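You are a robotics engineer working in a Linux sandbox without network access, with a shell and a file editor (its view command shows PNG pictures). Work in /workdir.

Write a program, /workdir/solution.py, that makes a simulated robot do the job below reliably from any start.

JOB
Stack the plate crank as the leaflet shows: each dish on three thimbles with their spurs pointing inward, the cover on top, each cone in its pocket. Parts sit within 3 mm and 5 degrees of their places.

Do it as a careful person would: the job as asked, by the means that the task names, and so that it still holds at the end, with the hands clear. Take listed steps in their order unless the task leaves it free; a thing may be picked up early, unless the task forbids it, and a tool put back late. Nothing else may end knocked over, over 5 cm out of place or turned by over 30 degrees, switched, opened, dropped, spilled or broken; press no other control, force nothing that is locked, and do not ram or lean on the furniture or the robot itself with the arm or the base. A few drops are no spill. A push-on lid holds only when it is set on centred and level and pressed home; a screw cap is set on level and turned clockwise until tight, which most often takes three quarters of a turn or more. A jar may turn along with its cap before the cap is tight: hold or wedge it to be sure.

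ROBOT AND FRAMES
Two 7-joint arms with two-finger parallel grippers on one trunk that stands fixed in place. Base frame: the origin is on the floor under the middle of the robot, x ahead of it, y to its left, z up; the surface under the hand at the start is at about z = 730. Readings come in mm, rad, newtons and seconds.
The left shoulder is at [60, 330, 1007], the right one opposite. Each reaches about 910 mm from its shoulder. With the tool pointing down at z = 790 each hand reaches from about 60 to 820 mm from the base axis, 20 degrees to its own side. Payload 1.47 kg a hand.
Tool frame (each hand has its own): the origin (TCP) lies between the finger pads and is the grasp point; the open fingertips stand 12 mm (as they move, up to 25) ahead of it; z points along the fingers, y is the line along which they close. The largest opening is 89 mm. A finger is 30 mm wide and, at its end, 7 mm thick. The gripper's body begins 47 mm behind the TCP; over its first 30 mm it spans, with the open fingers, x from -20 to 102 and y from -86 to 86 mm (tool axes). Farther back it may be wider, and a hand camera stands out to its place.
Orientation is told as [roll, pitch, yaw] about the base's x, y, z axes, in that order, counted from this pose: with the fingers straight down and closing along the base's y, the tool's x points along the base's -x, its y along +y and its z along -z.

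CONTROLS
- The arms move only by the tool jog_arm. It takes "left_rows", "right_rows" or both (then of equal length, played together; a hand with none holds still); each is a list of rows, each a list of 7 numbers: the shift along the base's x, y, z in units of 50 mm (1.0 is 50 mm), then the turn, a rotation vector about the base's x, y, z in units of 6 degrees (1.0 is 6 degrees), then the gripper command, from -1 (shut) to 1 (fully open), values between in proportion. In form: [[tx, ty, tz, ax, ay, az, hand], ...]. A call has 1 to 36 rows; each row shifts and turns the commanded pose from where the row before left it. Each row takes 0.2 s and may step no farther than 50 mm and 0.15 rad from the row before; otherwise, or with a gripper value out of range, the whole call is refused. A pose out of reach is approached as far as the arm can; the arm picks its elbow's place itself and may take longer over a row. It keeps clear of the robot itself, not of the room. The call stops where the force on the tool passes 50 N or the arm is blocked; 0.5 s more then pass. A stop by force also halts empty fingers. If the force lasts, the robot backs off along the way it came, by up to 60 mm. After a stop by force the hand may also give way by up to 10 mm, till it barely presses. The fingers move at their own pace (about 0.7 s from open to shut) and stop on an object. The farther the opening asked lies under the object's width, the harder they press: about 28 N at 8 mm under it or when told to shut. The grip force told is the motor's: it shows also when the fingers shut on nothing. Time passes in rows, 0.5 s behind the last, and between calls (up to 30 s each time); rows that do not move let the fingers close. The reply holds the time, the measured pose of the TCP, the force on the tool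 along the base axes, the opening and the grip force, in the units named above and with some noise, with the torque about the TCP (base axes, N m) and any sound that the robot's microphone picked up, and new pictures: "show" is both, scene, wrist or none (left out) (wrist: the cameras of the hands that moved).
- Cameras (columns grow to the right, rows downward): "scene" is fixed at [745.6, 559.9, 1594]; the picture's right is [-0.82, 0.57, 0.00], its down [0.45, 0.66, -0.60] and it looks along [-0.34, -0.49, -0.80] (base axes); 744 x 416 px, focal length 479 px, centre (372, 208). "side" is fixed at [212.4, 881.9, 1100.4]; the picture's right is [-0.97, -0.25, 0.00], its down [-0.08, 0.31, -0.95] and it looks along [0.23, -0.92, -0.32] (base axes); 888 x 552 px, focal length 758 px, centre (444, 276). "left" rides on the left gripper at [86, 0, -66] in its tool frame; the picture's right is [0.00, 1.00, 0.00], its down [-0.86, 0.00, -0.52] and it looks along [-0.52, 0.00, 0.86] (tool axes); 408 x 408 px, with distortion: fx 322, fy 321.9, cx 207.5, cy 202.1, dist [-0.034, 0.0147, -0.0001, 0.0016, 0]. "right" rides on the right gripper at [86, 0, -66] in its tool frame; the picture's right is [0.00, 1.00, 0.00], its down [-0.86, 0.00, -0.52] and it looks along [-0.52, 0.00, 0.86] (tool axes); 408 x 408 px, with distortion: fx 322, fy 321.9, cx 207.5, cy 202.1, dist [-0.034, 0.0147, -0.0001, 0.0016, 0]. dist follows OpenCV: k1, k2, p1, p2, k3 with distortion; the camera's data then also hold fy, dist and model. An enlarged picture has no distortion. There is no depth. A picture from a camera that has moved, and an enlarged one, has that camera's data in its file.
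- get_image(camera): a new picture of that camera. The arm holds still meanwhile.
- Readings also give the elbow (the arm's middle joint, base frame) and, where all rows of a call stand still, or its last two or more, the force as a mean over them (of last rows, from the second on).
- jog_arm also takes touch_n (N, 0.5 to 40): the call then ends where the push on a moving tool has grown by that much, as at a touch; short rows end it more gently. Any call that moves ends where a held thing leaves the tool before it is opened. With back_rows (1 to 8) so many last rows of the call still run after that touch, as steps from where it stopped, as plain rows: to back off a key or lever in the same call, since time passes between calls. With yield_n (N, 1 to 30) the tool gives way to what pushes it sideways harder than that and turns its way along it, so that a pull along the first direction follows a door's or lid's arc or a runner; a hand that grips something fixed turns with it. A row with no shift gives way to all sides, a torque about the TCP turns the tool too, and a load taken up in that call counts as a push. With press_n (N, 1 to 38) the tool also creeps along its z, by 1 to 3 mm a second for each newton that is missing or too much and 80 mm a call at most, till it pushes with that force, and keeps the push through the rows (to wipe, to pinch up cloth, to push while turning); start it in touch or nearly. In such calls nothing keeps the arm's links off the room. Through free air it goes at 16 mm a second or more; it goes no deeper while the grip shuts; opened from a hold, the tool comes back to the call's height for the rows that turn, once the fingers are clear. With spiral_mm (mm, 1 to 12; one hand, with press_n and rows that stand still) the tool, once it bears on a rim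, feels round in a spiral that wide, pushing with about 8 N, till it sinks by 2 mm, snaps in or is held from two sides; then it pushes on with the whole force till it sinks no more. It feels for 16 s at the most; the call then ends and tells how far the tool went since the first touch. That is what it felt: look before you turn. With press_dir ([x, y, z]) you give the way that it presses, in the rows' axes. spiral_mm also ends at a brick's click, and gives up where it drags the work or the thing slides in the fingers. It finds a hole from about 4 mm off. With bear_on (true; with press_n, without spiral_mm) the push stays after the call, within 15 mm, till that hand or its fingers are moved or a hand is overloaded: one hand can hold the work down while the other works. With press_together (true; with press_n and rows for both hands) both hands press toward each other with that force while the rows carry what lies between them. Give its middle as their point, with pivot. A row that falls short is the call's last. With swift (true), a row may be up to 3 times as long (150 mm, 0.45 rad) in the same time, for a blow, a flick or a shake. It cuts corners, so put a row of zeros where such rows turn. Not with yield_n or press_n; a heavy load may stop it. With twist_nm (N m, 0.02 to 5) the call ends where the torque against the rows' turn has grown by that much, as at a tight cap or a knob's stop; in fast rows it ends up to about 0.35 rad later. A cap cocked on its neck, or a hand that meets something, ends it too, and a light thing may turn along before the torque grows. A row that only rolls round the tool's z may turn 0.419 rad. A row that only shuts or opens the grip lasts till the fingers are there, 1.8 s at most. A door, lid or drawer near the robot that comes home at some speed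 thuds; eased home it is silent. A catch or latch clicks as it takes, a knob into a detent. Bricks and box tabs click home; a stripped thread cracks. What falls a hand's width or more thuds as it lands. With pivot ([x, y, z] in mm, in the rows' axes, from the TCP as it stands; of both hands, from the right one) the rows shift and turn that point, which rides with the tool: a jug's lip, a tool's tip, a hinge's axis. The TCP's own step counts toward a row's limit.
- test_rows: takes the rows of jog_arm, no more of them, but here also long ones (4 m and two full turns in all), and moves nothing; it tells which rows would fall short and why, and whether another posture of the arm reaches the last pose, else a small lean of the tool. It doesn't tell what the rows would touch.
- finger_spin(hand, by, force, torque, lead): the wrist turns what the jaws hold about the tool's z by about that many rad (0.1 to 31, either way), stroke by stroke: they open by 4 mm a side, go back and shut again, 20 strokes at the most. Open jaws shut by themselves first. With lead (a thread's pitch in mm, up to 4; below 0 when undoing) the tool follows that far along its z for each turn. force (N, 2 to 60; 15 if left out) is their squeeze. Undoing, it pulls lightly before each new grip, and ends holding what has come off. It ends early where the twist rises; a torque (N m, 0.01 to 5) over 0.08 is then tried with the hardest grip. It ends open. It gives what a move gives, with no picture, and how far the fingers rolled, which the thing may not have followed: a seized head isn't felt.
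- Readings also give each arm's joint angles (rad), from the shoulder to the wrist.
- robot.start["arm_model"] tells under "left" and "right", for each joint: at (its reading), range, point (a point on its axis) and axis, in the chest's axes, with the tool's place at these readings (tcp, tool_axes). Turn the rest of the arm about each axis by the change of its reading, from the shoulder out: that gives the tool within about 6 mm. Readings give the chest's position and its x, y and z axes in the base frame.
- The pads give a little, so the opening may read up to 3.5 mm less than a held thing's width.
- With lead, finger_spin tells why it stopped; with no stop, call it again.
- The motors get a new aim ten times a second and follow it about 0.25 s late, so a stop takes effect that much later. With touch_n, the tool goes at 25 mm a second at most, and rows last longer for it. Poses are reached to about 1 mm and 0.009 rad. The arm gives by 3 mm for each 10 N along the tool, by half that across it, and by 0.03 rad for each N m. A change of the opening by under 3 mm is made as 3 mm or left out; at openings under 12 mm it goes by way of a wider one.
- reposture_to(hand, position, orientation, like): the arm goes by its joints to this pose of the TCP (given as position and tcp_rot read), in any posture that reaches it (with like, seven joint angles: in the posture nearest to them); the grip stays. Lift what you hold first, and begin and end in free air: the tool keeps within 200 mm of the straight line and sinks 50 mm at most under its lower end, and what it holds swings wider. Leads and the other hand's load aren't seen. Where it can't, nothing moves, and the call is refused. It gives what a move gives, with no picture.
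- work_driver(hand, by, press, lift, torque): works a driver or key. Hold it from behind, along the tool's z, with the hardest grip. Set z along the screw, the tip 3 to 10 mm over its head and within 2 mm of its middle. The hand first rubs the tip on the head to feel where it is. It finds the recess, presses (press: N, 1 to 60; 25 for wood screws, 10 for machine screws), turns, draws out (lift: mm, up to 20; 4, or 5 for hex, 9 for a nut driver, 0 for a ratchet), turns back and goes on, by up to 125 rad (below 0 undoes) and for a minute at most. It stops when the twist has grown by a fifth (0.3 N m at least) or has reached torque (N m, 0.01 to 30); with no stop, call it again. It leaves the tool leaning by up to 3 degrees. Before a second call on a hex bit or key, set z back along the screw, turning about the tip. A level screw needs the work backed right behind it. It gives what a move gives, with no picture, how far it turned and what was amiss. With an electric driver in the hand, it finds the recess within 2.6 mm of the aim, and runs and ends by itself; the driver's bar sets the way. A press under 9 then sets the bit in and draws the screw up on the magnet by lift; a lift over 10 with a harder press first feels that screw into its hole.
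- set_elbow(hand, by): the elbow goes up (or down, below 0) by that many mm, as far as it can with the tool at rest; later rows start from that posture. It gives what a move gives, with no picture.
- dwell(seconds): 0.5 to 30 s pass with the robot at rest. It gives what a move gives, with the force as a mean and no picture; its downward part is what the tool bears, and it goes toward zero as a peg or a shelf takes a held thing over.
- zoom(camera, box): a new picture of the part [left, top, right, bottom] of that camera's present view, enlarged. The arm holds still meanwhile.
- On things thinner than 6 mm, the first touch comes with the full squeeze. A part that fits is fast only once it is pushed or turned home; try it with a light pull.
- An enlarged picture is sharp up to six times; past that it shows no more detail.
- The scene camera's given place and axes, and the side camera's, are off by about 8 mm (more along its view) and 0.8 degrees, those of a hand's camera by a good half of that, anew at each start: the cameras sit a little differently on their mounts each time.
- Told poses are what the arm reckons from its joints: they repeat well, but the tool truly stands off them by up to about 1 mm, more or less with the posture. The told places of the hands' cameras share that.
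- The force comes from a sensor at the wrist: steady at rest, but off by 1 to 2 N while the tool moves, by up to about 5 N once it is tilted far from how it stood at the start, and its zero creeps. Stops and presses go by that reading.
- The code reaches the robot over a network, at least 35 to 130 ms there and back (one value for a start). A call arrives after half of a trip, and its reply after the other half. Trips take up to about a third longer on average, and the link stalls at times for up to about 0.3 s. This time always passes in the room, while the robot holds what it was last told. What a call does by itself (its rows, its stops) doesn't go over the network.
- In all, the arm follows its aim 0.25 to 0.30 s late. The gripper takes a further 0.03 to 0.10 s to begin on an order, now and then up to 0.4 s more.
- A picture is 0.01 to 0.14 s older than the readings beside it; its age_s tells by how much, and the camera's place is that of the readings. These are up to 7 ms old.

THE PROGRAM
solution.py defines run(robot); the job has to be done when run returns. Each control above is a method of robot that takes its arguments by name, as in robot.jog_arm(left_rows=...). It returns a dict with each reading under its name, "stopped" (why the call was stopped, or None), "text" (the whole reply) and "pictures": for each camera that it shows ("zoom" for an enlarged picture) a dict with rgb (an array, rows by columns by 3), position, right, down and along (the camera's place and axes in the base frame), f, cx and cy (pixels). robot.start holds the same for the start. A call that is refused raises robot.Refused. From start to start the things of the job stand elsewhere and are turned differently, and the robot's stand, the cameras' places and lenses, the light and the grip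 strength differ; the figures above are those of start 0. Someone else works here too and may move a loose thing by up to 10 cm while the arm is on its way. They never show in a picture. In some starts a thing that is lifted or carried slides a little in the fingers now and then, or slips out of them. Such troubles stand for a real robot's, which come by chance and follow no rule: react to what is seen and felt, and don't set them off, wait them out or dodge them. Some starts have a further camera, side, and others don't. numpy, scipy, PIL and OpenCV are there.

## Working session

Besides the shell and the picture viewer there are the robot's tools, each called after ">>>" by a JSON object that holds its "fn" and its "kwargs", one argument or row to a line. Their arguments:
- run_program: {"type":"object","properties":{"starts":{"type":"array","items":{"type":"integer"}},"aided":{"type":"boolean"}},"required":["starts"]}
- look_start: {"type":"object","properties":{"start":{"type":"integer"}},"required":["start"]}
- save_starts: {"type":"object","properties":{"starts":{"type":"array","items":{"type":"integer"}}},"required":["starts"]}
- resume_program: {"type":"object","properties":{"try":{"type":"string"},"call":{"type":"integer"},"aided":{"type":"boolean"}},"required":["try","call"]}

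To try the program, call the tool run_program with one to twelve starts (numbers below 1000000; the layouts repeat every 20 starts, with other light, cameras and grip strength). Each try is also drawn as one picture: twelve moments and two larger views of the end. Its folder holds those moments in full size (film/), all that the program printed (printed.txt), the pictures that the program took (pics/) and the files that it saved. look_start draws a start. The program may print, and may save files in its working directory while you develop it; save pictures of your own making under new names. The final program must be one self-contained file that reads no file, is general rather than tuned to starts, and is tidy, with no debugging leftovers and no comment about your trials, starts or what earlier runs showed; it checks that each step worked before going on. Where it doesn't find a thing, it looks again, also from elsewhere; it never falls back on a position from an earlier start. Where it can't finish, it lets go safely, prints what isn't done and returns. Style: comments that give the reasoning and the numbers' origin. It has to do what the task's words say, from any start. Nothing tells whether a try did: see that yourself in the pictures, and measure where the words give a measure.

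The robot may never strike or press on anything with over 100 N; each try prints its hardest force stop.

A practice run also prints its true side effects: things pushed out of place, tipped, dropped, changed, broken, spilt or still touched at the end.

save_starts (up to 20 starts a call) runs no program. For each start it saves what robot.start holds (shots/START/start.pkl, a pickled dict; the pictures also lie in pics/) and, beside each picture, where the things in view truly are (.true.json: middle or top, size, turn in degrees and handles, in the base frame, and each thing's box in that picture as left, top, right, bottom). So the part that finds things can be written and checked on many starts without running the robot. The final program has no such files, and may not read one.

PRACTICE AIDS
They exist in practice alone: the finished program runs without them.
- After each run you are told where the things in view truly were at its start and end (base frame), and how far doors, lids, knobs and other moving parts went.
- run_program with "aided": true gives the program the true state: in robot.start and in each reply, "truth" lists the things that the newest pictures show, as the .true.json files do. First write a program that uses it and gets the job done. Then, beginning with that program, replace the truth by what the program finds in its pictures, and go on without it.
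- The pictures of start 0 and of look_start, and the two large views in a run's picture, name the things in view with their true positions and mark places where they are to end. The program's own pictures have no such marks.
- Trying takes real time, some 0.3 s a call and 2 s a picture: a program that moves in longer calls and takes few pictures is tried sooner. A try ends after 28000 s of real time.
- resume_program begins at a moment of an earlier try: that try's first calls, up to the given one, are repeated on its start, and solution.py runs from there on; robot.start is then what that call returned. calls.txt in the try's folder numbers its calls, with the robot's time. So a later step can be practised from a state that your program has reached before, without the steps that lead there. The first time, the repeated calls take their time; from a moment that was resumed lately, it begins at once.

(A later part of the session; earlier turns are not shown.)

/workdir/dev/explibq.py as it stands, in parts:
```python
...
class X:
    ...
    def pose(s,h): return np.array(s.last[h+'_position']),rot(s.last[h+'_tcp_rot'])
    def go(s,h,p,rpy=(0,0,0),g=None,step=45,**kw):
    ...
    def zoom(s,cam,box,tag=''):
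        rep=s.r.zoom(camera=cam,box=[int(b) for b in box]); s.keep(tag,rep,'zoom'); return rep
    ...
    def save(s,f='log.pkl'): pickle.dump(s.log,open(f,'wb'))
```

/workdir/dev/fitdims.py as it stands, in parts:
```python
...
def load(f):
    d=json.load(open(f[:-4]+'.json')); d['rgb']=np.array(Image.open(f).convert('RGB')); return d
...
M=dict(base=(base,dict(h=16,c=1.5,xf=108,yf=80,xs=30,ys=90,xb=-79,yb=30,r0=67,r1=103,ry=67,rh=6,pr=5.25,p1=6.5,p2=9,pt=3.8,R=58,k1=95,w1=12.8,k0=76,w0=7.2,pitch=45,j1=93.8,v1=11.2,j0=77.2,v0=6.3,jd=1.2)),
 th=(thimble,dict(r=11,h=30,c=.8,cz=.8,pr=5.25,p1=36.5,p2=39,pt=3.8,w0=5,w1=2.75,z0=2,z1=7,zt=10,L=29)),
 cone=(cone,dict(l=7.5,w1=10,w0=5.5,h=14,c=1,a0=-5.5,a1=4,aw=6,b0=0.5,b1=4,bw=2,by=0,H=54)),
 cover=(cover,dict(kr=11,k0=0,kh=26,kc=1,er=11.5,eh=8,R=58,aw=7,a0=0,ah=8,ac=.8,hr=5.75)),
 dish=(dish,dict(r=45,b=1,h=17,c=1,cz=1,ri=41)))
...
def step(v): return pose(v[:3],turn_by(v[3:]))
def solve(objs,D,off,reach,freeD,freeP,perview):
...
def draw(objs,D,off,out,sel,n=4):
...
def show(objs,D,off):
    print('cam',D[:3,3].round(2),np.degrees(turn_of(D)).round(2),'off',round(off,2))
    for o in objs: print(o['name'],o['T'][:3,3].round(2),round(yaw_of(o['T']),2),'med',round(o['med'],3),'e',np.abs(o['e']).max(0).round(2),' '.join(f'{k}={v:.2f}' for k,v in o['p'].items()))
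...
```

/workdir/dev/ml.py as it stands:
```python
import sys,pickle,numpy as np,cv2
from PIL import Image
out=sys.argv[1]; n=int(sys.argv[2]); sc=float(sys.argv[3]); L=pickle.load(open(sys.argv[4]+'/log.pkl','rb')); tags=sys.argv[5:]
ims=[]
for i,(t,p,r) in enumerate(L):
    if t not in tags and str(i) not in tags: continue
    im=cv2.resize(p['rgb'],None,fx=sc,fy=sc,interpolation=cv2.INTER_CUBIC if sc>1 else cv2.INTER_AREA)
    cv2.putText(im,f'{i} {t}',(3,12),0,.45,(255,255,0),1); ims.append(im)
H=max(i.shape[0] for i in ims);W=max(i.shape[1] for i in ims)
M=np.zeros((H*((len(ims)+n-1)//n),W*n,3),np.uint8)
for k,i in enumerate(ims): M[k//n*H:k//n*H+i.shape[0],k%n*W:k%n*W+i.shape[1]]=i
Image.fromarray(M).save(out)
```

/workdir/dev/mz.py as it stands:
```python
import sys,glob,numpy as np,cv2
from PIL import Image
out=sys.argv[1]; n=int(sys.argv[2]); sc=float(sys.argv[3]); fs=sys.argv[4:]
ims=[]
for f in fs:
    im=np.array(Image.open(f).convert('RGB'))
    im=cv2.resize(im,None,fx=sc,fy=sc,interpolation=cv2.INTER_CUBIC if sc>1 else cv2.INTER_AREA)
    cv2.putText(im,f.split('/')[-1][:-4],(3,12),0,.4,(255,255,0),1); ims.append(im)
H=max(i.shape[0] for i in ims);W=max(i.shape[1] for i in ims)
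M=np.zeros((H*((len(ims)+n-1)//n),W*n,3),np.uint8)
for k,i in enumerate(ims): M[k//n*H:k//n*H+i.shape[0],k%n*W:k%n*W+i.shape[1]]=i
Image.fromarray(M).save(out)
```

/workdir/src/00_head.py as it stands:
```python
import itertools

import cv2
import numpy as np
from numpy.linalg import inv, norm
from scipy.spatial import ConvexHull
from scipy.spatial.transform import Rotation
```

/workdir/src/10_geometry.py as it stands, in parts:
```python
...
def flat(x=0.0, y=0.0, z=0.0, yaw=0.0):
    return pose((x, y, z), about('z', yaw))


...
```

View /workdir/pics/a.png

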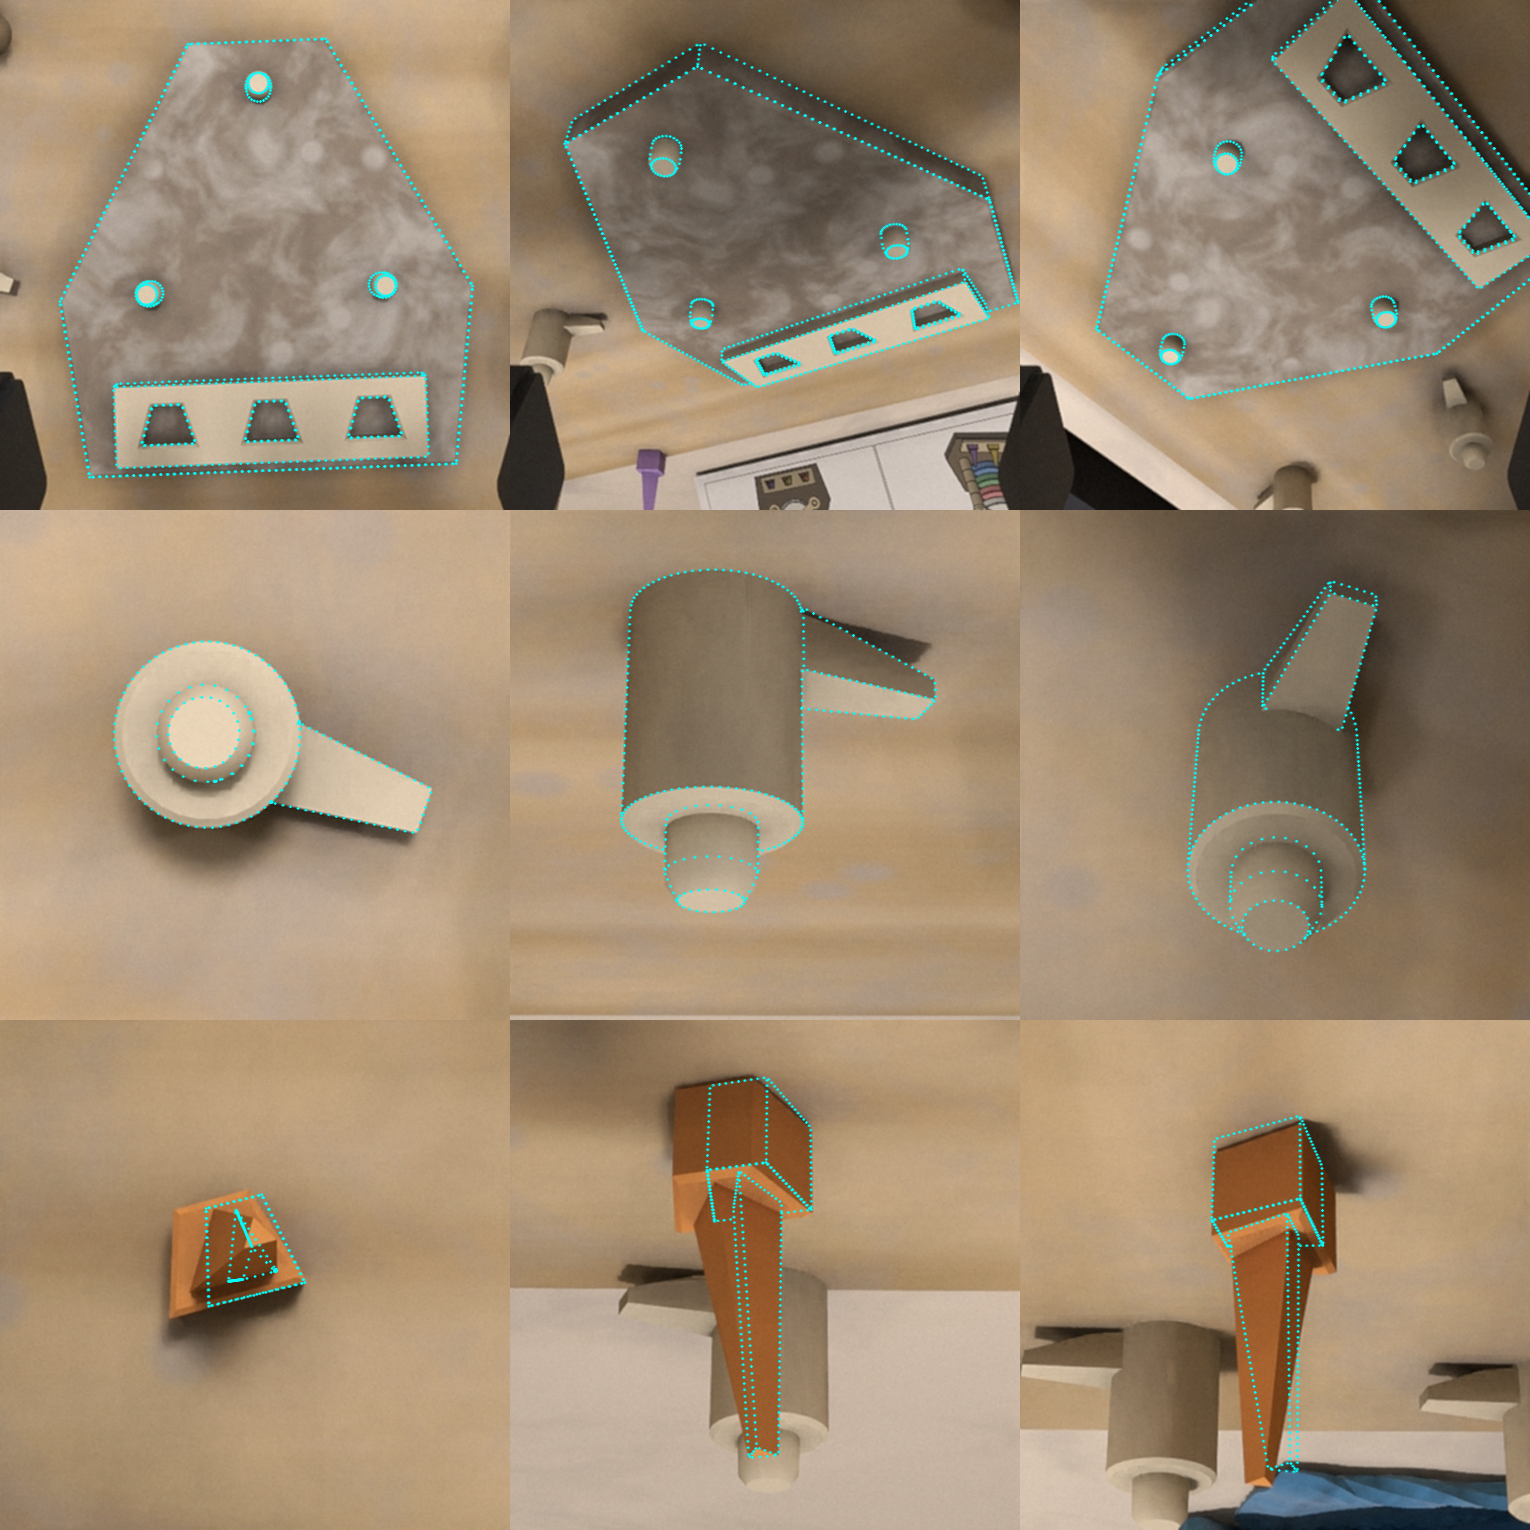

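```bash
cd /workdir; cat > dev/fit2.py <<'E'
exec(open('dev/fitdims.py').read().split("if __name__")[0])
F=[load(f) for f in sorted(glob.glob('runs/006_start1/pics/*zoom.png'))]
def O(n,T,pics,fix='',sz=.3,**k): return dict(name=n,f=M[n][0],p={**M[n][1],**k},T=T,pics=pics,fix=fix.split(),sz=sz)
b=O('base',flat(361.07,39,742,2.5),F[:11],'c ys R jd k1 w1 k0 w0',h=13.6,c=0,xf=108.2,xs=31,r0=68,r1=102.3,ry=66.3,rh=7.5,p1=7,p2=10.6,pt=4,pr=5.5,pitch=44,j1=93.4,v1=11.5,j0=76.6,v0=6.25,jd=1.2,k1=94.6,w1=13.1,k0=75.4,w0=7.1)
D=step([-2.17,1.76,-15.26,*np.radians([.22,-.36,-.2])]); off=-.5
t=O('th',flat(380.14,-100.32,742,70.9),F[20:27],'c cz L r',h=29.1,c=0,cz=0,pr=5.6,p1=35.6,pt=4,w0=5.5,w1=3,z0=.2,z1=6,zt=9)
c=O('cone',flat(504.5,-296,742,14.3),F[11:20],'c',c=0,h=15,w1=10.3,w0=5.8,by=3.5,b0=-2,b1=2.2,H=55)
for reach in (1,1): D,off=solve([b,t],D,off,reach,1,0,.3)
for reach in (4,4,3,2,1.5): solve([c],D,off,reach,0,0,.05)
for reach in (3,3,2,2,1.5,1.5,1,1,.8): solve([c],D,off,reach,0,1,.3)
for reach in (.8,.7,.6,.5,.5): D,off=solve([b,t,c],D,off,reach,1,1,.3)
show([b,t,c],D,off)
b['pics']=b['pics'][8:]; b['e']=b['e'][8:]
draw([c],D,off,'pics/a.png',(0,2,3,6,7,8),3)
v=O('cover',flat(517.26,285.46,742,0),F[27:31],'R kc ac k0',kr=12,kh=25,kc=0,er=13,eh=8,aw=8,ah=7,ac=0,hr=6.3); d=O('dish',flat(414.3,205.5,742,0),F[34:37],'r c cz',c=0,cz=0,b=3,h=16,ri=40.3); D=np.eye(4)
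for reach in (3,2,1.5): D,_=solve([v,d],D,off,reach,1,0,.05)
for reach in (1.5,1,1,.8,.8,.6): D,_=solve([v,d],D,off,reach,1,1,.3)
show([v,d],D,off); draw([v,d],D,off,'pics/b.png',(0,1,2),3)
E
python3 dev/fit2.py; python3 dev/mz.py pics/c.png 1 .8 pics/a.png pics/b.png
```

```text
cam [ -2.19   1.71 -14.01] [ 0.22 -0.37 -0.17] off -0.43
base [361.28  38.96 742.42] 2.51 med 0.115 e [0.34 0.33 0.32] h=13.50 c=0.00 xf=108.18 yf=80.03 xs=31.08 ys=90.00 xb=-78.90 yb=29.95 r0=67.82 r1=102.23 ry=66.23 rh=7.69 pr=5.31 p1=6.92 p2=10.55 pt=4.29 R=58.00 k1=94.60 w1=13.10 k0=75.40 w0=7.10 pitch=44.01 j1=93.29 v1=11.51 j0=76.64 v0=6.27 jd=1.20
th [ 380.13 -100.29  742.08] 70.86 med 0.037 e [0.39 0.28 0.25] r=11.00 h=28.96 c=0.00 cz=0.00 pr=5.60 p1=35.49 p2=39.01 pt=4.02 w0=5.48 w1=3.06 z0=0.20 z1=6.05 zt=8.98 L=29.00
cone [ 504.93 -298.8   741.97] 14.7 med 0.186 e [0.43 0.22 0.18] l=7.37 w1=9.35 w0=4.88 h=15.16 c=0.00 a0=-4.52 a1=3.51 aw=6.23 b0=1.03 b1=1.13 bw=-0.06 by=4.57 H=54.23
cam [-0.27 -1.55  2.93] [-0.07  0.37 -0.22] off -0.43
cover [517.22 286.21 742.37] 0.03 med 0.069 e [0.33 0.3  0.21] kr=12.06 k0=0.00 kh=24.96 kc=0.00 er=13.09 eh=7.96 R=58.00 aw=8.00 a0=-0.32 ah=7.18 ac=0.00 hr=6.30
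dish [414.2  206.25 742.12] 1.04 med 0.029 e [0.24 0.05 0.15] r=45.00 b=3.74 h=16.49 c=0.00 cz=0.00 ri=40.09
```

View /workdir/pics/c.png

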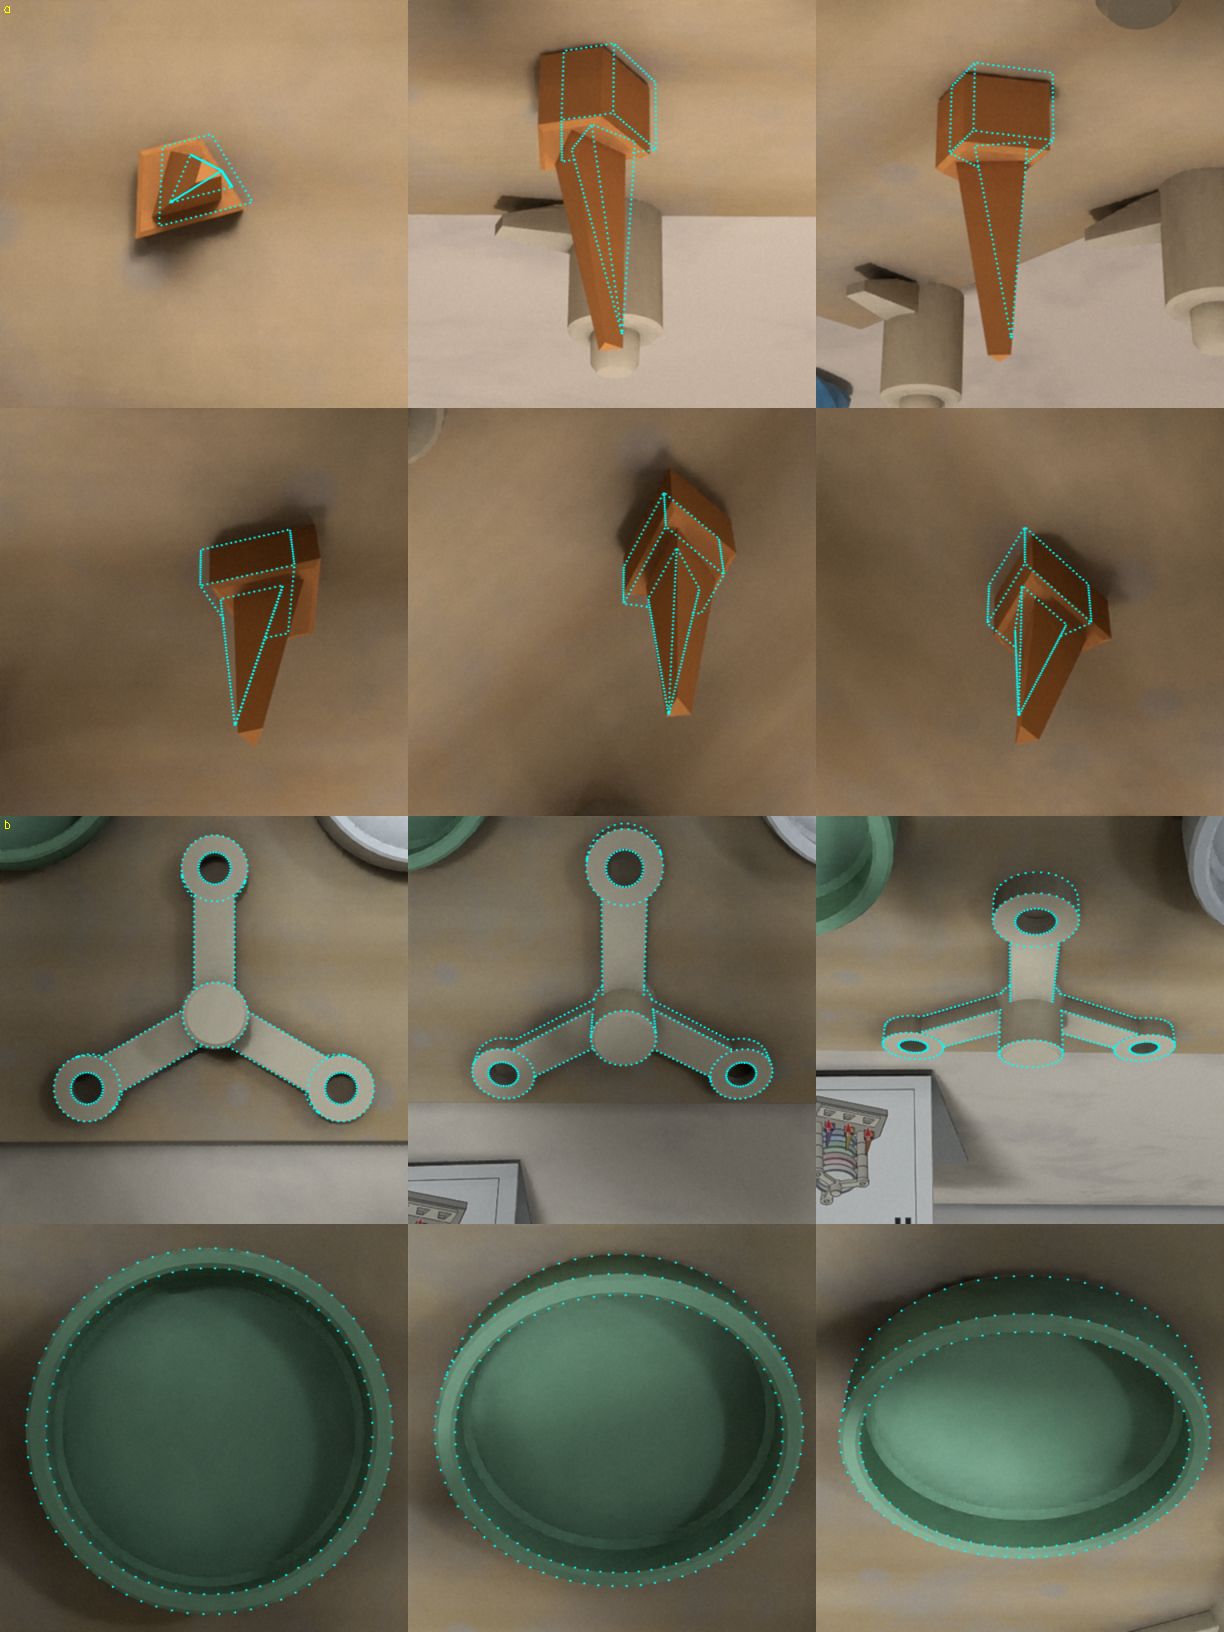

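```bash
cd /workdir; cat > dev/fit3.py <<'E'
exec(open('dev/fit2.py').read().split("b=O(")[0])
D=step([-2.19,1.71,-14.01,*np.radians([.22,-.37,-.17])]); off=-.5
c=O('cone',flat(507,-301.5,742,14.5),F[11:20],'c',c=0,h=15,l=7.4,w1=10.3,w0=5.6,a0=-6,a1=3.5,aw=6.3,by=4.5,b0=-2.4,b1=1.3,bw=2.2,H=55)
for reach in (2,2,1.5): solve([c],D,off,reach,0,0,.05)
for reach in (2,1.5,1.5,1,1,.8,.6,.5): solve([c],D,off,reach,0,1,.3)
show([c],D,off)
draw([c],D,off,'pics/a.png',(0,2,7),3)
E
python3 dev/fit3.py;  python3 dev/mz.py pics/c.png 1 .8 pics/a.png
```

```text
cam [ -2.19   1.71 -14.01] [ 0.22 -0.37 -0.17] off -0.5
cone [ 505.97 -302.22  742.41] 15.56 med 0.056 e [0.26 0.33 0.27] l=7.95 w1=10.96 w0=6.03 h=15.49 c=0.00 a0=-6.59 a1=4.97 aw=7.05 b0=-1.97 b1=1.50 bw=2.05 by=5.65 H=56.52
```

View /workdir/pics/c.png

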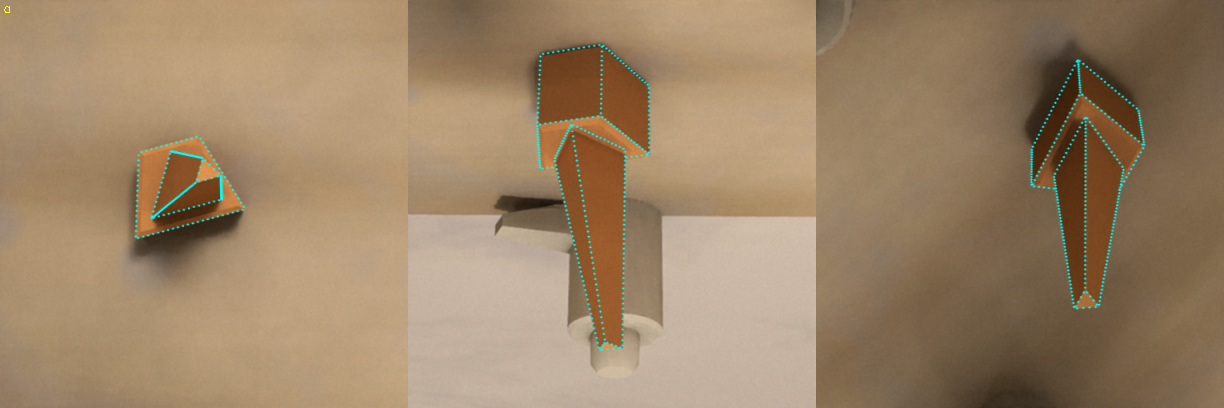

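```bash
cd /workdir; python3 - <<'E'
import pickle,numpy as np
for s in range(20):
    d=pickle.load(open(f'shots/{s}/start.pkl','rb'))
    print(s,*[(np.round(d[h+'_joint angles'],1).tolist(),int(d[h+'_elbow'][2]),np.round(d[h+'_tcp_rot'],1).tolist(),np.round(np.array(d['pictures'][h]['position'])-d[h+'_position']).tolist()) for h in('left','right')][s%2])
E
cat dev/explibq.py > solution.py; cat >> solution.py <<'E'
def run(robot):
    x=X(robot)
    x.go('right',[380,-400,1000])
    S=robot.start['pictures']['side']
    def side(tag):
        p,R=x.pose('left'); q=np.array([S['right'],S['down'],S['along']])@(p+[0,0,95]-S['position']); u=S['cx']+S['f']*q[0]/q[2]; v=S['cy']+S['f']*q[1]/q[2]; r=140*S['f']/q[2]
        rep=robot.zoom(camera='side',box=[int(u-r),int(max(0,v-r)),int(u+r),int(v+r)]); x.log.append((tag,rep['pictures']['zoom'],dict(p=p,R=R)))
    x.go('left',[430,60,900],(0,0,15),g=-.3); x.last=robot.dwell(seconds=1); side('hand')
    x.go('left',[430,60,900],(0,0,105),g=-.3); side('hand')
    x.go('left',[430,60,900],(0,0,105),g=-.85);x.last=robot.dwell(seconds=1); side('hand')
    x.go('left',[430,60,900],(0,0,105),g=1);x.last=robot.dwell(seconds=1); side('hand')
    for h in('left','right'):
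        x.last=robot.set_elbow(hand=h,by=300); print(x.last['text'])
    x.go('left',[380,450,1000],(0,0,105))
    for y in (-150,60):
        x.go('right',[560,y,1000],(0,-20,-20)); x.zoom('right',[0,0,408,408],'leaf')
        x.go('right',[500,y,1100],(0,-25,-10)); x.zoom('right',[0,0,408,408],'leaf')
    x.save()
E
```

```text
0 [0.8, -0.7, -0.5, 2.2, -0.3, 1.6, -2.7] 1267 [0.0, 0.0, 0.0] [-86.0, -1.0, 67.0]
1 [0.6, 0.2, 0.2, 1.7, -0.0, 1.3, -2.4] 1283 [-0.0, 0.0, 0.0] [-85.0, 0.0, 64.0]
2 [0.7, -0.2, -0.2, 2.0, -0.1, 1.4, -2.7] 1304 [0.0, 0.0, 0.0] [-87.0, 1.0, 68.0]
3 [2.0, -0.7, -1.5, 1.8, -0.7, 1.4, -2.5] 1237 [0.0, -0.0, 0.0] [-87.0, -0.0, 66.0]
4 [1.2, -0.3, -0.8, 2.0, -0.2, 1.4, -2.7] 1297 [0.0, 0.0, 0.0] [-86.0, -1.0, 67.0]
5 [0.6, -0.1, -0.0, 2.0, -0.0, 1.3, -2.6] 1304 [0.0, 0.0, 0.0] [-86.0, 0.0, 67.0]
6 [1.4, -0.9, -0.8, 2.2, -0.6, 1.6, -2.3] 1225 [0.0, -0.0, 0.0] [-87.0, -1.0, 67.0]
7 [-1.0, 0.7, 1.6, 1.9, -0.7, 1.4, -2.4] 1239 [0.0, 0.0, 0.0] [-86.0, 0.0, 66.0]
8 [1.5, -0.6, -0.9, 2.1, -0.4, 1.5, -2.4] 1266 [-0.0, 0.0, 0.0] [-85.0, -1.0, 68.0]
9 [1.4, -0.6, -0.8, 2.1, -0.4, 1.5, -2.4] 1270 [-0.0, -0.0, 0.0] [-87.0, 0.0, 66.0]
10 [-0.9, -0.2, 0.6, 2.1, 0.1, 1.2, 2.8] 1303 [0.0, 0.0, 0.0] [-87.0, -1.0, 68.0]
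11 [1.0, -0.2, -0.5, 2.0, -0.1, 1.3, -2.6] 1304 [0.0, -0.0, 0.0] [-87.0, -0.0, 66.0]
12 [1.3, -0.3, -0.8, 2.2, -0.2, 1.2, -2.5] 1297 [0.0, 0.0, 0.0] [-86.0, 0.0, 68.0]
13 [1.4, -0.5, -0.8, 2.2, -0.4, 1.3, -2.4] 1280 [0.0, 0.0, 0.0] [-86.0, 0.0, 66.0]
14 [0.8, -0.6, -0.5, 2.1, -0.3, 1.5, -2.8] 1275 [0.0, 0.0, -0.0] [-87.0, 0.0, 68.0]
15 [0.8, -0.2, -0.1, 2.0, -0.0, 1.4, -2.5] 1304 [-0.0, -0.0, 0.0] [-86.0, 1.0, 66.0]
16 [-0.5, -0.1, 0.3, 2.0, 0.0, 1.2, 2.9] 1304 [0.0, 0.0, 0.0] [-87.0, -0.0, 68.0]
17 [1.4, -0.4, -0.9, 2.1, -0.3, 1.3, -2.5] 1291 [0.0, 0.0, 0.0] [-86.0, 0.0, 67.0]
18 [1.5, -0.7, -0.8, 2.1, -0.5, 1.6, -2.4] 1256 [0.0, -0.0, 0.0] [-86.0, -1.0, 68.0]
19 [1.3, -0.7, -0.7, 2.1, -0.4, 1.6, -2.4] 1254 [-0.0, 0.0, 0.0] [-87.0, 1.0, 67.0]
```

>>> {"fn": "run_program", "kwargs": {
  "starts": [0],
  "aided": true
}}

```text
start 0: the program ran to its end; ended at 31 s after 23 calls; force stops 0; side effects: none; picture: runs/008_start0/film.png
truly, at the start (base frame, mm): crank base middle [467.0, -35.0, 754.0], turned -90.0 degrees; kiln thimble middle [376.0, -196.0, 761.0], turned 95.0 degrees; kiln thimble middle [453.0, -201.0, 761.0], turned 132.0 degrees; kiln thimble middle [541.0, -159.0, 761.0], turned 118.0 degrees; glazed dish middle [379.0, 321.0, 750.0], turned -54.0 degrees; kiln thimble middle [352.0, -288.0, 761.0], turned 169.0 degrees; kiln thimble middle [592.0, -228.0, 761.0], turned -114.0 degrees; kiln thimble middle [469.0, -285.0, 761.0], turned 169.0 degrees; glazed dish middle [515.0, 155.0, 750.0], turned -90.0 degrees; kiln thimble middle [589.0, -347.0, 761.0], turned 171.0 degrees; kiln thimble middle [674.0, -373.0, 761.0], turned -115.0 degrees; kiln thimble middle [654.0, -290.0, 761.0], turned 19.0 degrees;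 glazed dish middle [390.0, 155.0, 750.0], turned -90.0 degrees; kiln thimble middle [467.0, -356.0, 761.0], turned 71.0 degrees; kiln thimble middle [452.0, -415.0, 761.0], turned 115.0 degrees; kiln thimble middle [403.0, -295.0, 761.0], turned 171.0 degrees
truly, at the end (base frame, mm): crank base middle [467.0, -35.0, 754.0], turned -90.0 degrees; kiln thimble middle [376.0, -196.0, 761.0], turned 95.0 degrees; kiln thimble middle [453.0, -201.0, 761.0], turned 132.0 degrees; kiln thimble middle [541.0, -159.0, 761.0], turned 118.0 degrees; glazed dish middle [379.0, 321.0, 750.0], turned -54.0 degrees; kiln thimble middle [352.0, -288.0, 761.0], turned 169.0 degrees; kiln thimble middle [592.0, -228.0, 761.0], turned -114.0 degrees; kiln thimble middle [469.0, -285.0, 761.0], turned 169.0 degrees; glazed dish middle [515.0, 155.0, 750.0], turned -90.0 degrees; kiln thimble middle [589.0, -347.0, 761.0], turned 171.0 degrees; kiln thimble middle [674.0, -373.0, 761.0], turned -115.0 degrees; kiln thimble middle [654.0, -290.0, 761.0], turned 19.0 degrees; glazed dish middle [390.0, 155.0, 750.0], turned -90.0 degrees; kiln thimble middle [467.0, -356.0, 761.0], turned 71.0 degrees; kiln thimble middle [452.0, -415.0, 761.0], turned 115.0 degrees; kiln thimble middle [403.0, -295.0, 761.0], turned 171.0 degrees
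time_s: 16.9
left_position: [429.9, 59.6, 900.0]
left_tcp_rot: [0.002, -0.004, 1.838]
left_wrist_force: [-0.1, -0.3, -0.1]
left_torque: [0.05, -0.02, 0.0]
left_opening: 88.8
left_finger_force: 0.0
left_joint angles: [0.976, 0.047, -0.347, 2.19, 0.019, 0.909, -0.688]
left_elbow: [110.1, 288.0, 1297.1]
left hand out of reach, approached as far as the arm can: row 1
right_position: [380.0, -399.2, 1000.5]
right_tcp_rot: [0.0, 0.0, 0.002]
right_wrist_force: [-0.1, 0.1, -0.1]
right_torque: [-0.02, -0.01, -0.01]
right_opening: 88.8
right_finger_force: 0.1
right_joint angles: [0.515, -0.632, -0.588, 2.407, -0.347, 1.299, -3.025]
right_elbow: [-45.9, -423.1, 1269.0]
chest position: [-0.2, -0.0, 1006.9]
chest axes: [[1.0, 0.0, 0.0], [0.0, 1.0, 0.0], [0.0, 0.0, 1.0]]
time_s: 17.9
left_position: [429.9, 59.6, 900.0]
left_tcp_rot: [0.002, -0.004, 1.838]
left_wrist_force: [0.0, -0.3, -0.1]
left_torque: [0.05, -0.01, 0.01]
left_opening: 88.8
left_finger_force: 0.1
left_joint angles: [0.976, 0.047, -0.347, 2.19, 0.019, 0.909, -0.688]
left_elbow: [110.1, 288.0, 1297.1]
right_position: [380.0, -399.2, 1000.5]
right_tcp_rot: [0.0, 0.0, 0.002]
right_wrist_force: [0.0, 0.1, -0.1]
right_torque: [-0.03, 0.0, 0.0]
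right_opening: 88.8
right_finger_force: 0.0
right_joint angles: [0.515, -0.632, -0.588, 2.407, -0.347, 1.299, -3.025]
right_elbow: [-45.9, -423.1, 1269.0]
right hand out of reach, approached as far as the arm can: row 1
chest position: [-0.2, -0.0, 1006.9]
chest axes: [[1.0, 0.0, 0.0], [0.0, 1.0, 0.0], [0.0, 0.0, 1.0]]
right [560, -150, 1000] [ 559.2 -152.5  999.9] None
right [560, 60, 1000] [ 560.6   59.5 1003.3] None
right [500, 60, 1100] [ 499.6   60.7 1097.1] None
```

```bash
cd /workdir; cat > dev/hand.py <<'E'
import pickle,numpy as np,cv2,sys
from PIL import Image
L=pickle.load(open('runs/008_start0/log.pkl','rb')); ims=[]
for k,(t,p,r) in enumerate(L):
    if t!='hand': continue
    ax=r['R'][:,0 if k==0 else 1]; a,z=np.meshgrid(np.arange(-120,120,.5),np.arange(-210,40,.5))
    P=r['p']+a[...,None]*ax+z[...,None]*r['R'][:,2]
    q=(P-p['position'])@np.array([p['right'],p['down'],p['along']]).T
    uv=np.stack([p['f']*q[...,0]/q[...,2]+p['cx'],p['f']*q[...,1]/q[...,2]+p['cy']],-1)
    im=cv2.remap(p['rgb'],uv.astype(np.float32),None,cv2.INTER_LINEAR); im=(255*(im/255.)**.55).astype(np.uint8)
    for v in range(-100,120,20): im[::3,(v+120)*2]=(255,0,0) if v==0 else (0,160,255); cv2.putText(im,str(v),((v+120)*2-10,495),0,.35,(255,0,0))
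    for v in range(-200,40,20): im[(v+210)*2,::3]=(255,0,0) if v==0 else (0,160,255); cv2.putText(im,str(v),(0,(v+210)*2),0,.35,(255,0,0))
    ims.append(im)
Image.fromarray(np.vstack([np.hstack(ims[:2]),np.hstack(ims[2:])])).save('pics/a.png')
E
python3 dev/hand.py; python3 dev/ml.py pics/b.png 4 1 runs/008_start0 leaf
```

```text
(no output)
```

View /workdir/pics/a.png

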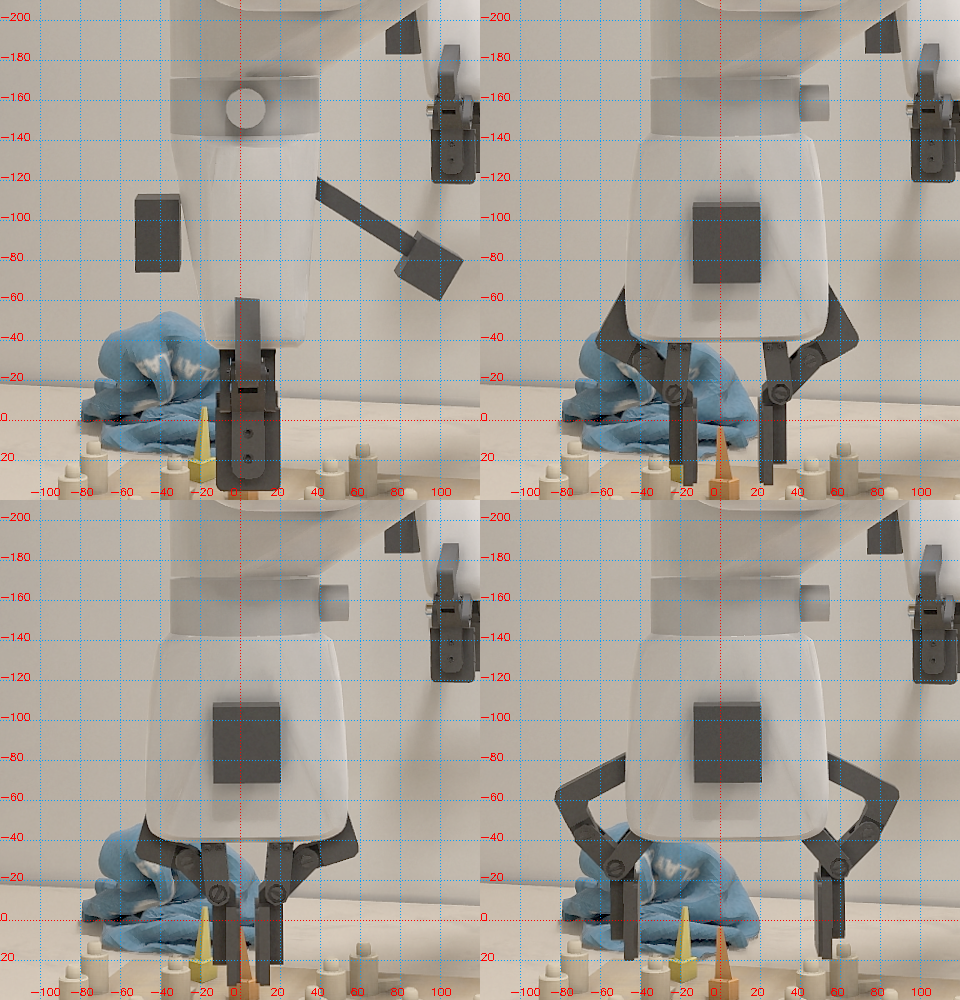

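View /workdir/pics/b.png

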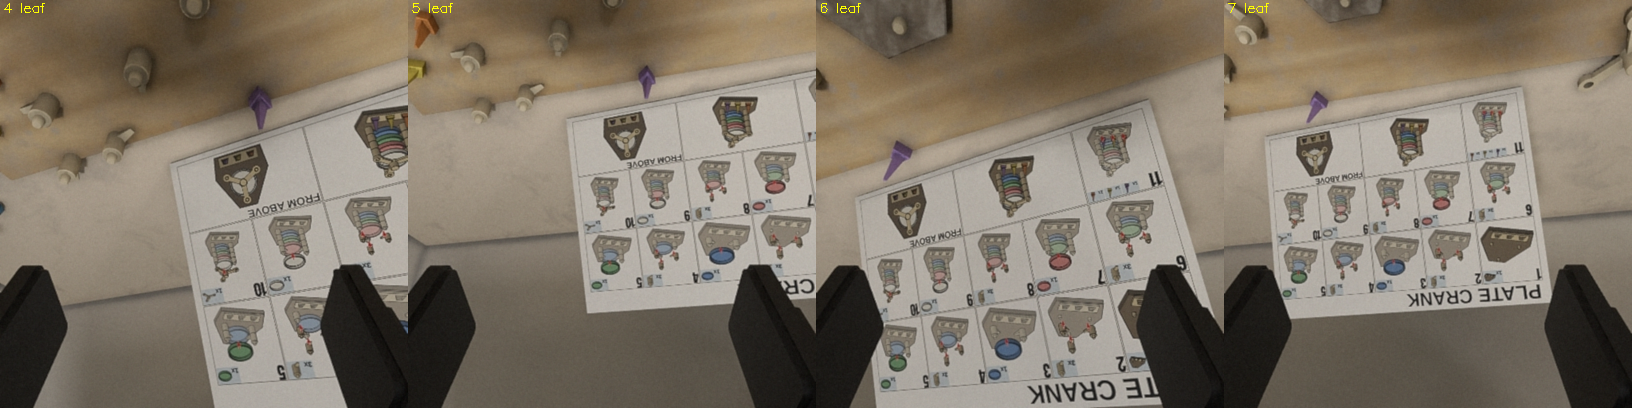

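```bash
cd /workdir; cat > dev/leaf.py <<'E'
exec(open('dev/fitdims.py').read().split("if __name__")[0])
import pickle
L=pickle.load(open('runs/008_start0/log.pkl','rb'))
# calibrate the right camera of start 0 on the base, from the earlier close-ups
F=[load(f'runs/004_start0/pics/{n}_zoom.png') for n in('012','013')]
def ray(p,u,v): return np.array(p['position']),np.array([p['right'],p['down'],p['along']]).T@[(u+.5-p['cx'])/p['f'],(v+.5-p['cy'])/p['f'],1]
def tri(obs):
    A=0;b=0
    for i,u,v in obs:
        c,d=ray(L[i][1],u,v); d/=norm(d); P=np.eye(3)-np.outer(d,d); A=A+P; b=b+P@c
    return np.linalg.solve(A,b)
a=tri([(7,42,137),(5,158,118),(4,170,162),(6,40,197)]); b=tri([(7,299,88),(6,333,100)]); c=tri([(7,66,317),(5,179,312)])
print(a,b,c,norm(a-b),norm(a-c),np.degrees(np.arcsin((c-a)[2]/norm(a-c))))
ex=(b-a)/norm(b-a); ey=c-a; ey-=ex*(ey@ex); ey/=norm(ey); p=L[7][1]
U,V=np.meshgrid(np.arange(440,-20,-.5),np.arange(380,-20,-.5)); P=a+U[...,None]*ex+V[...,None]*ey
q=(P-p['position'])@np.array([p['right'],p['down'],p['along']]).T
im=cv2.remap(p['rgb'],np.stack([p['f']*q[...,0]/q[...,2]+p['cx']-.5,p['f']*q[...,1]/q[...,2]+p['cy']-.5],-1).astype(np.float32),None,cv2.INTER_CUBIC)
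g=im.mean(2); from scipy.signal import find_peaks
r=np.median(g[:,80:840],1); print('rows',380-.5*find_peaks(-r,prominence=4)[0])
r=np.median(g[570:730],0); print('cols low',440-.5*find_peaks(-r,prominence=6)[0])
r=np.percentile(g[180:540],80,axis=0); print('cols up',440-.5*find_peaks(-r,prominence=6)[0])
E
python3 dev/leaf.py
```

```text
[ 718.72216232 -265.02581864  733.52939442] [587.67060675 128.10093005 874.64281041] [ 919.67125506 -271.30966515  980.75418622] 437.7626604928174 318.6536086057728 50.88141623624236
rows [265.  249.5 239.5 224.  221.  200.5 192.  189.  167.  154.5 152.  138.5
  97.5  89.5  79.    6.   -1.5]
cols low [415.5 411.5 398.5 380.  329.5 321.5 318.5 312.  299.  293.5 290.  282.5
 224.5 146.  141.  131.  122.  103.5   7. ]
cols up [404.5 396.  387.  338.  315.  228.  125.5  41.5  -1. ]
```

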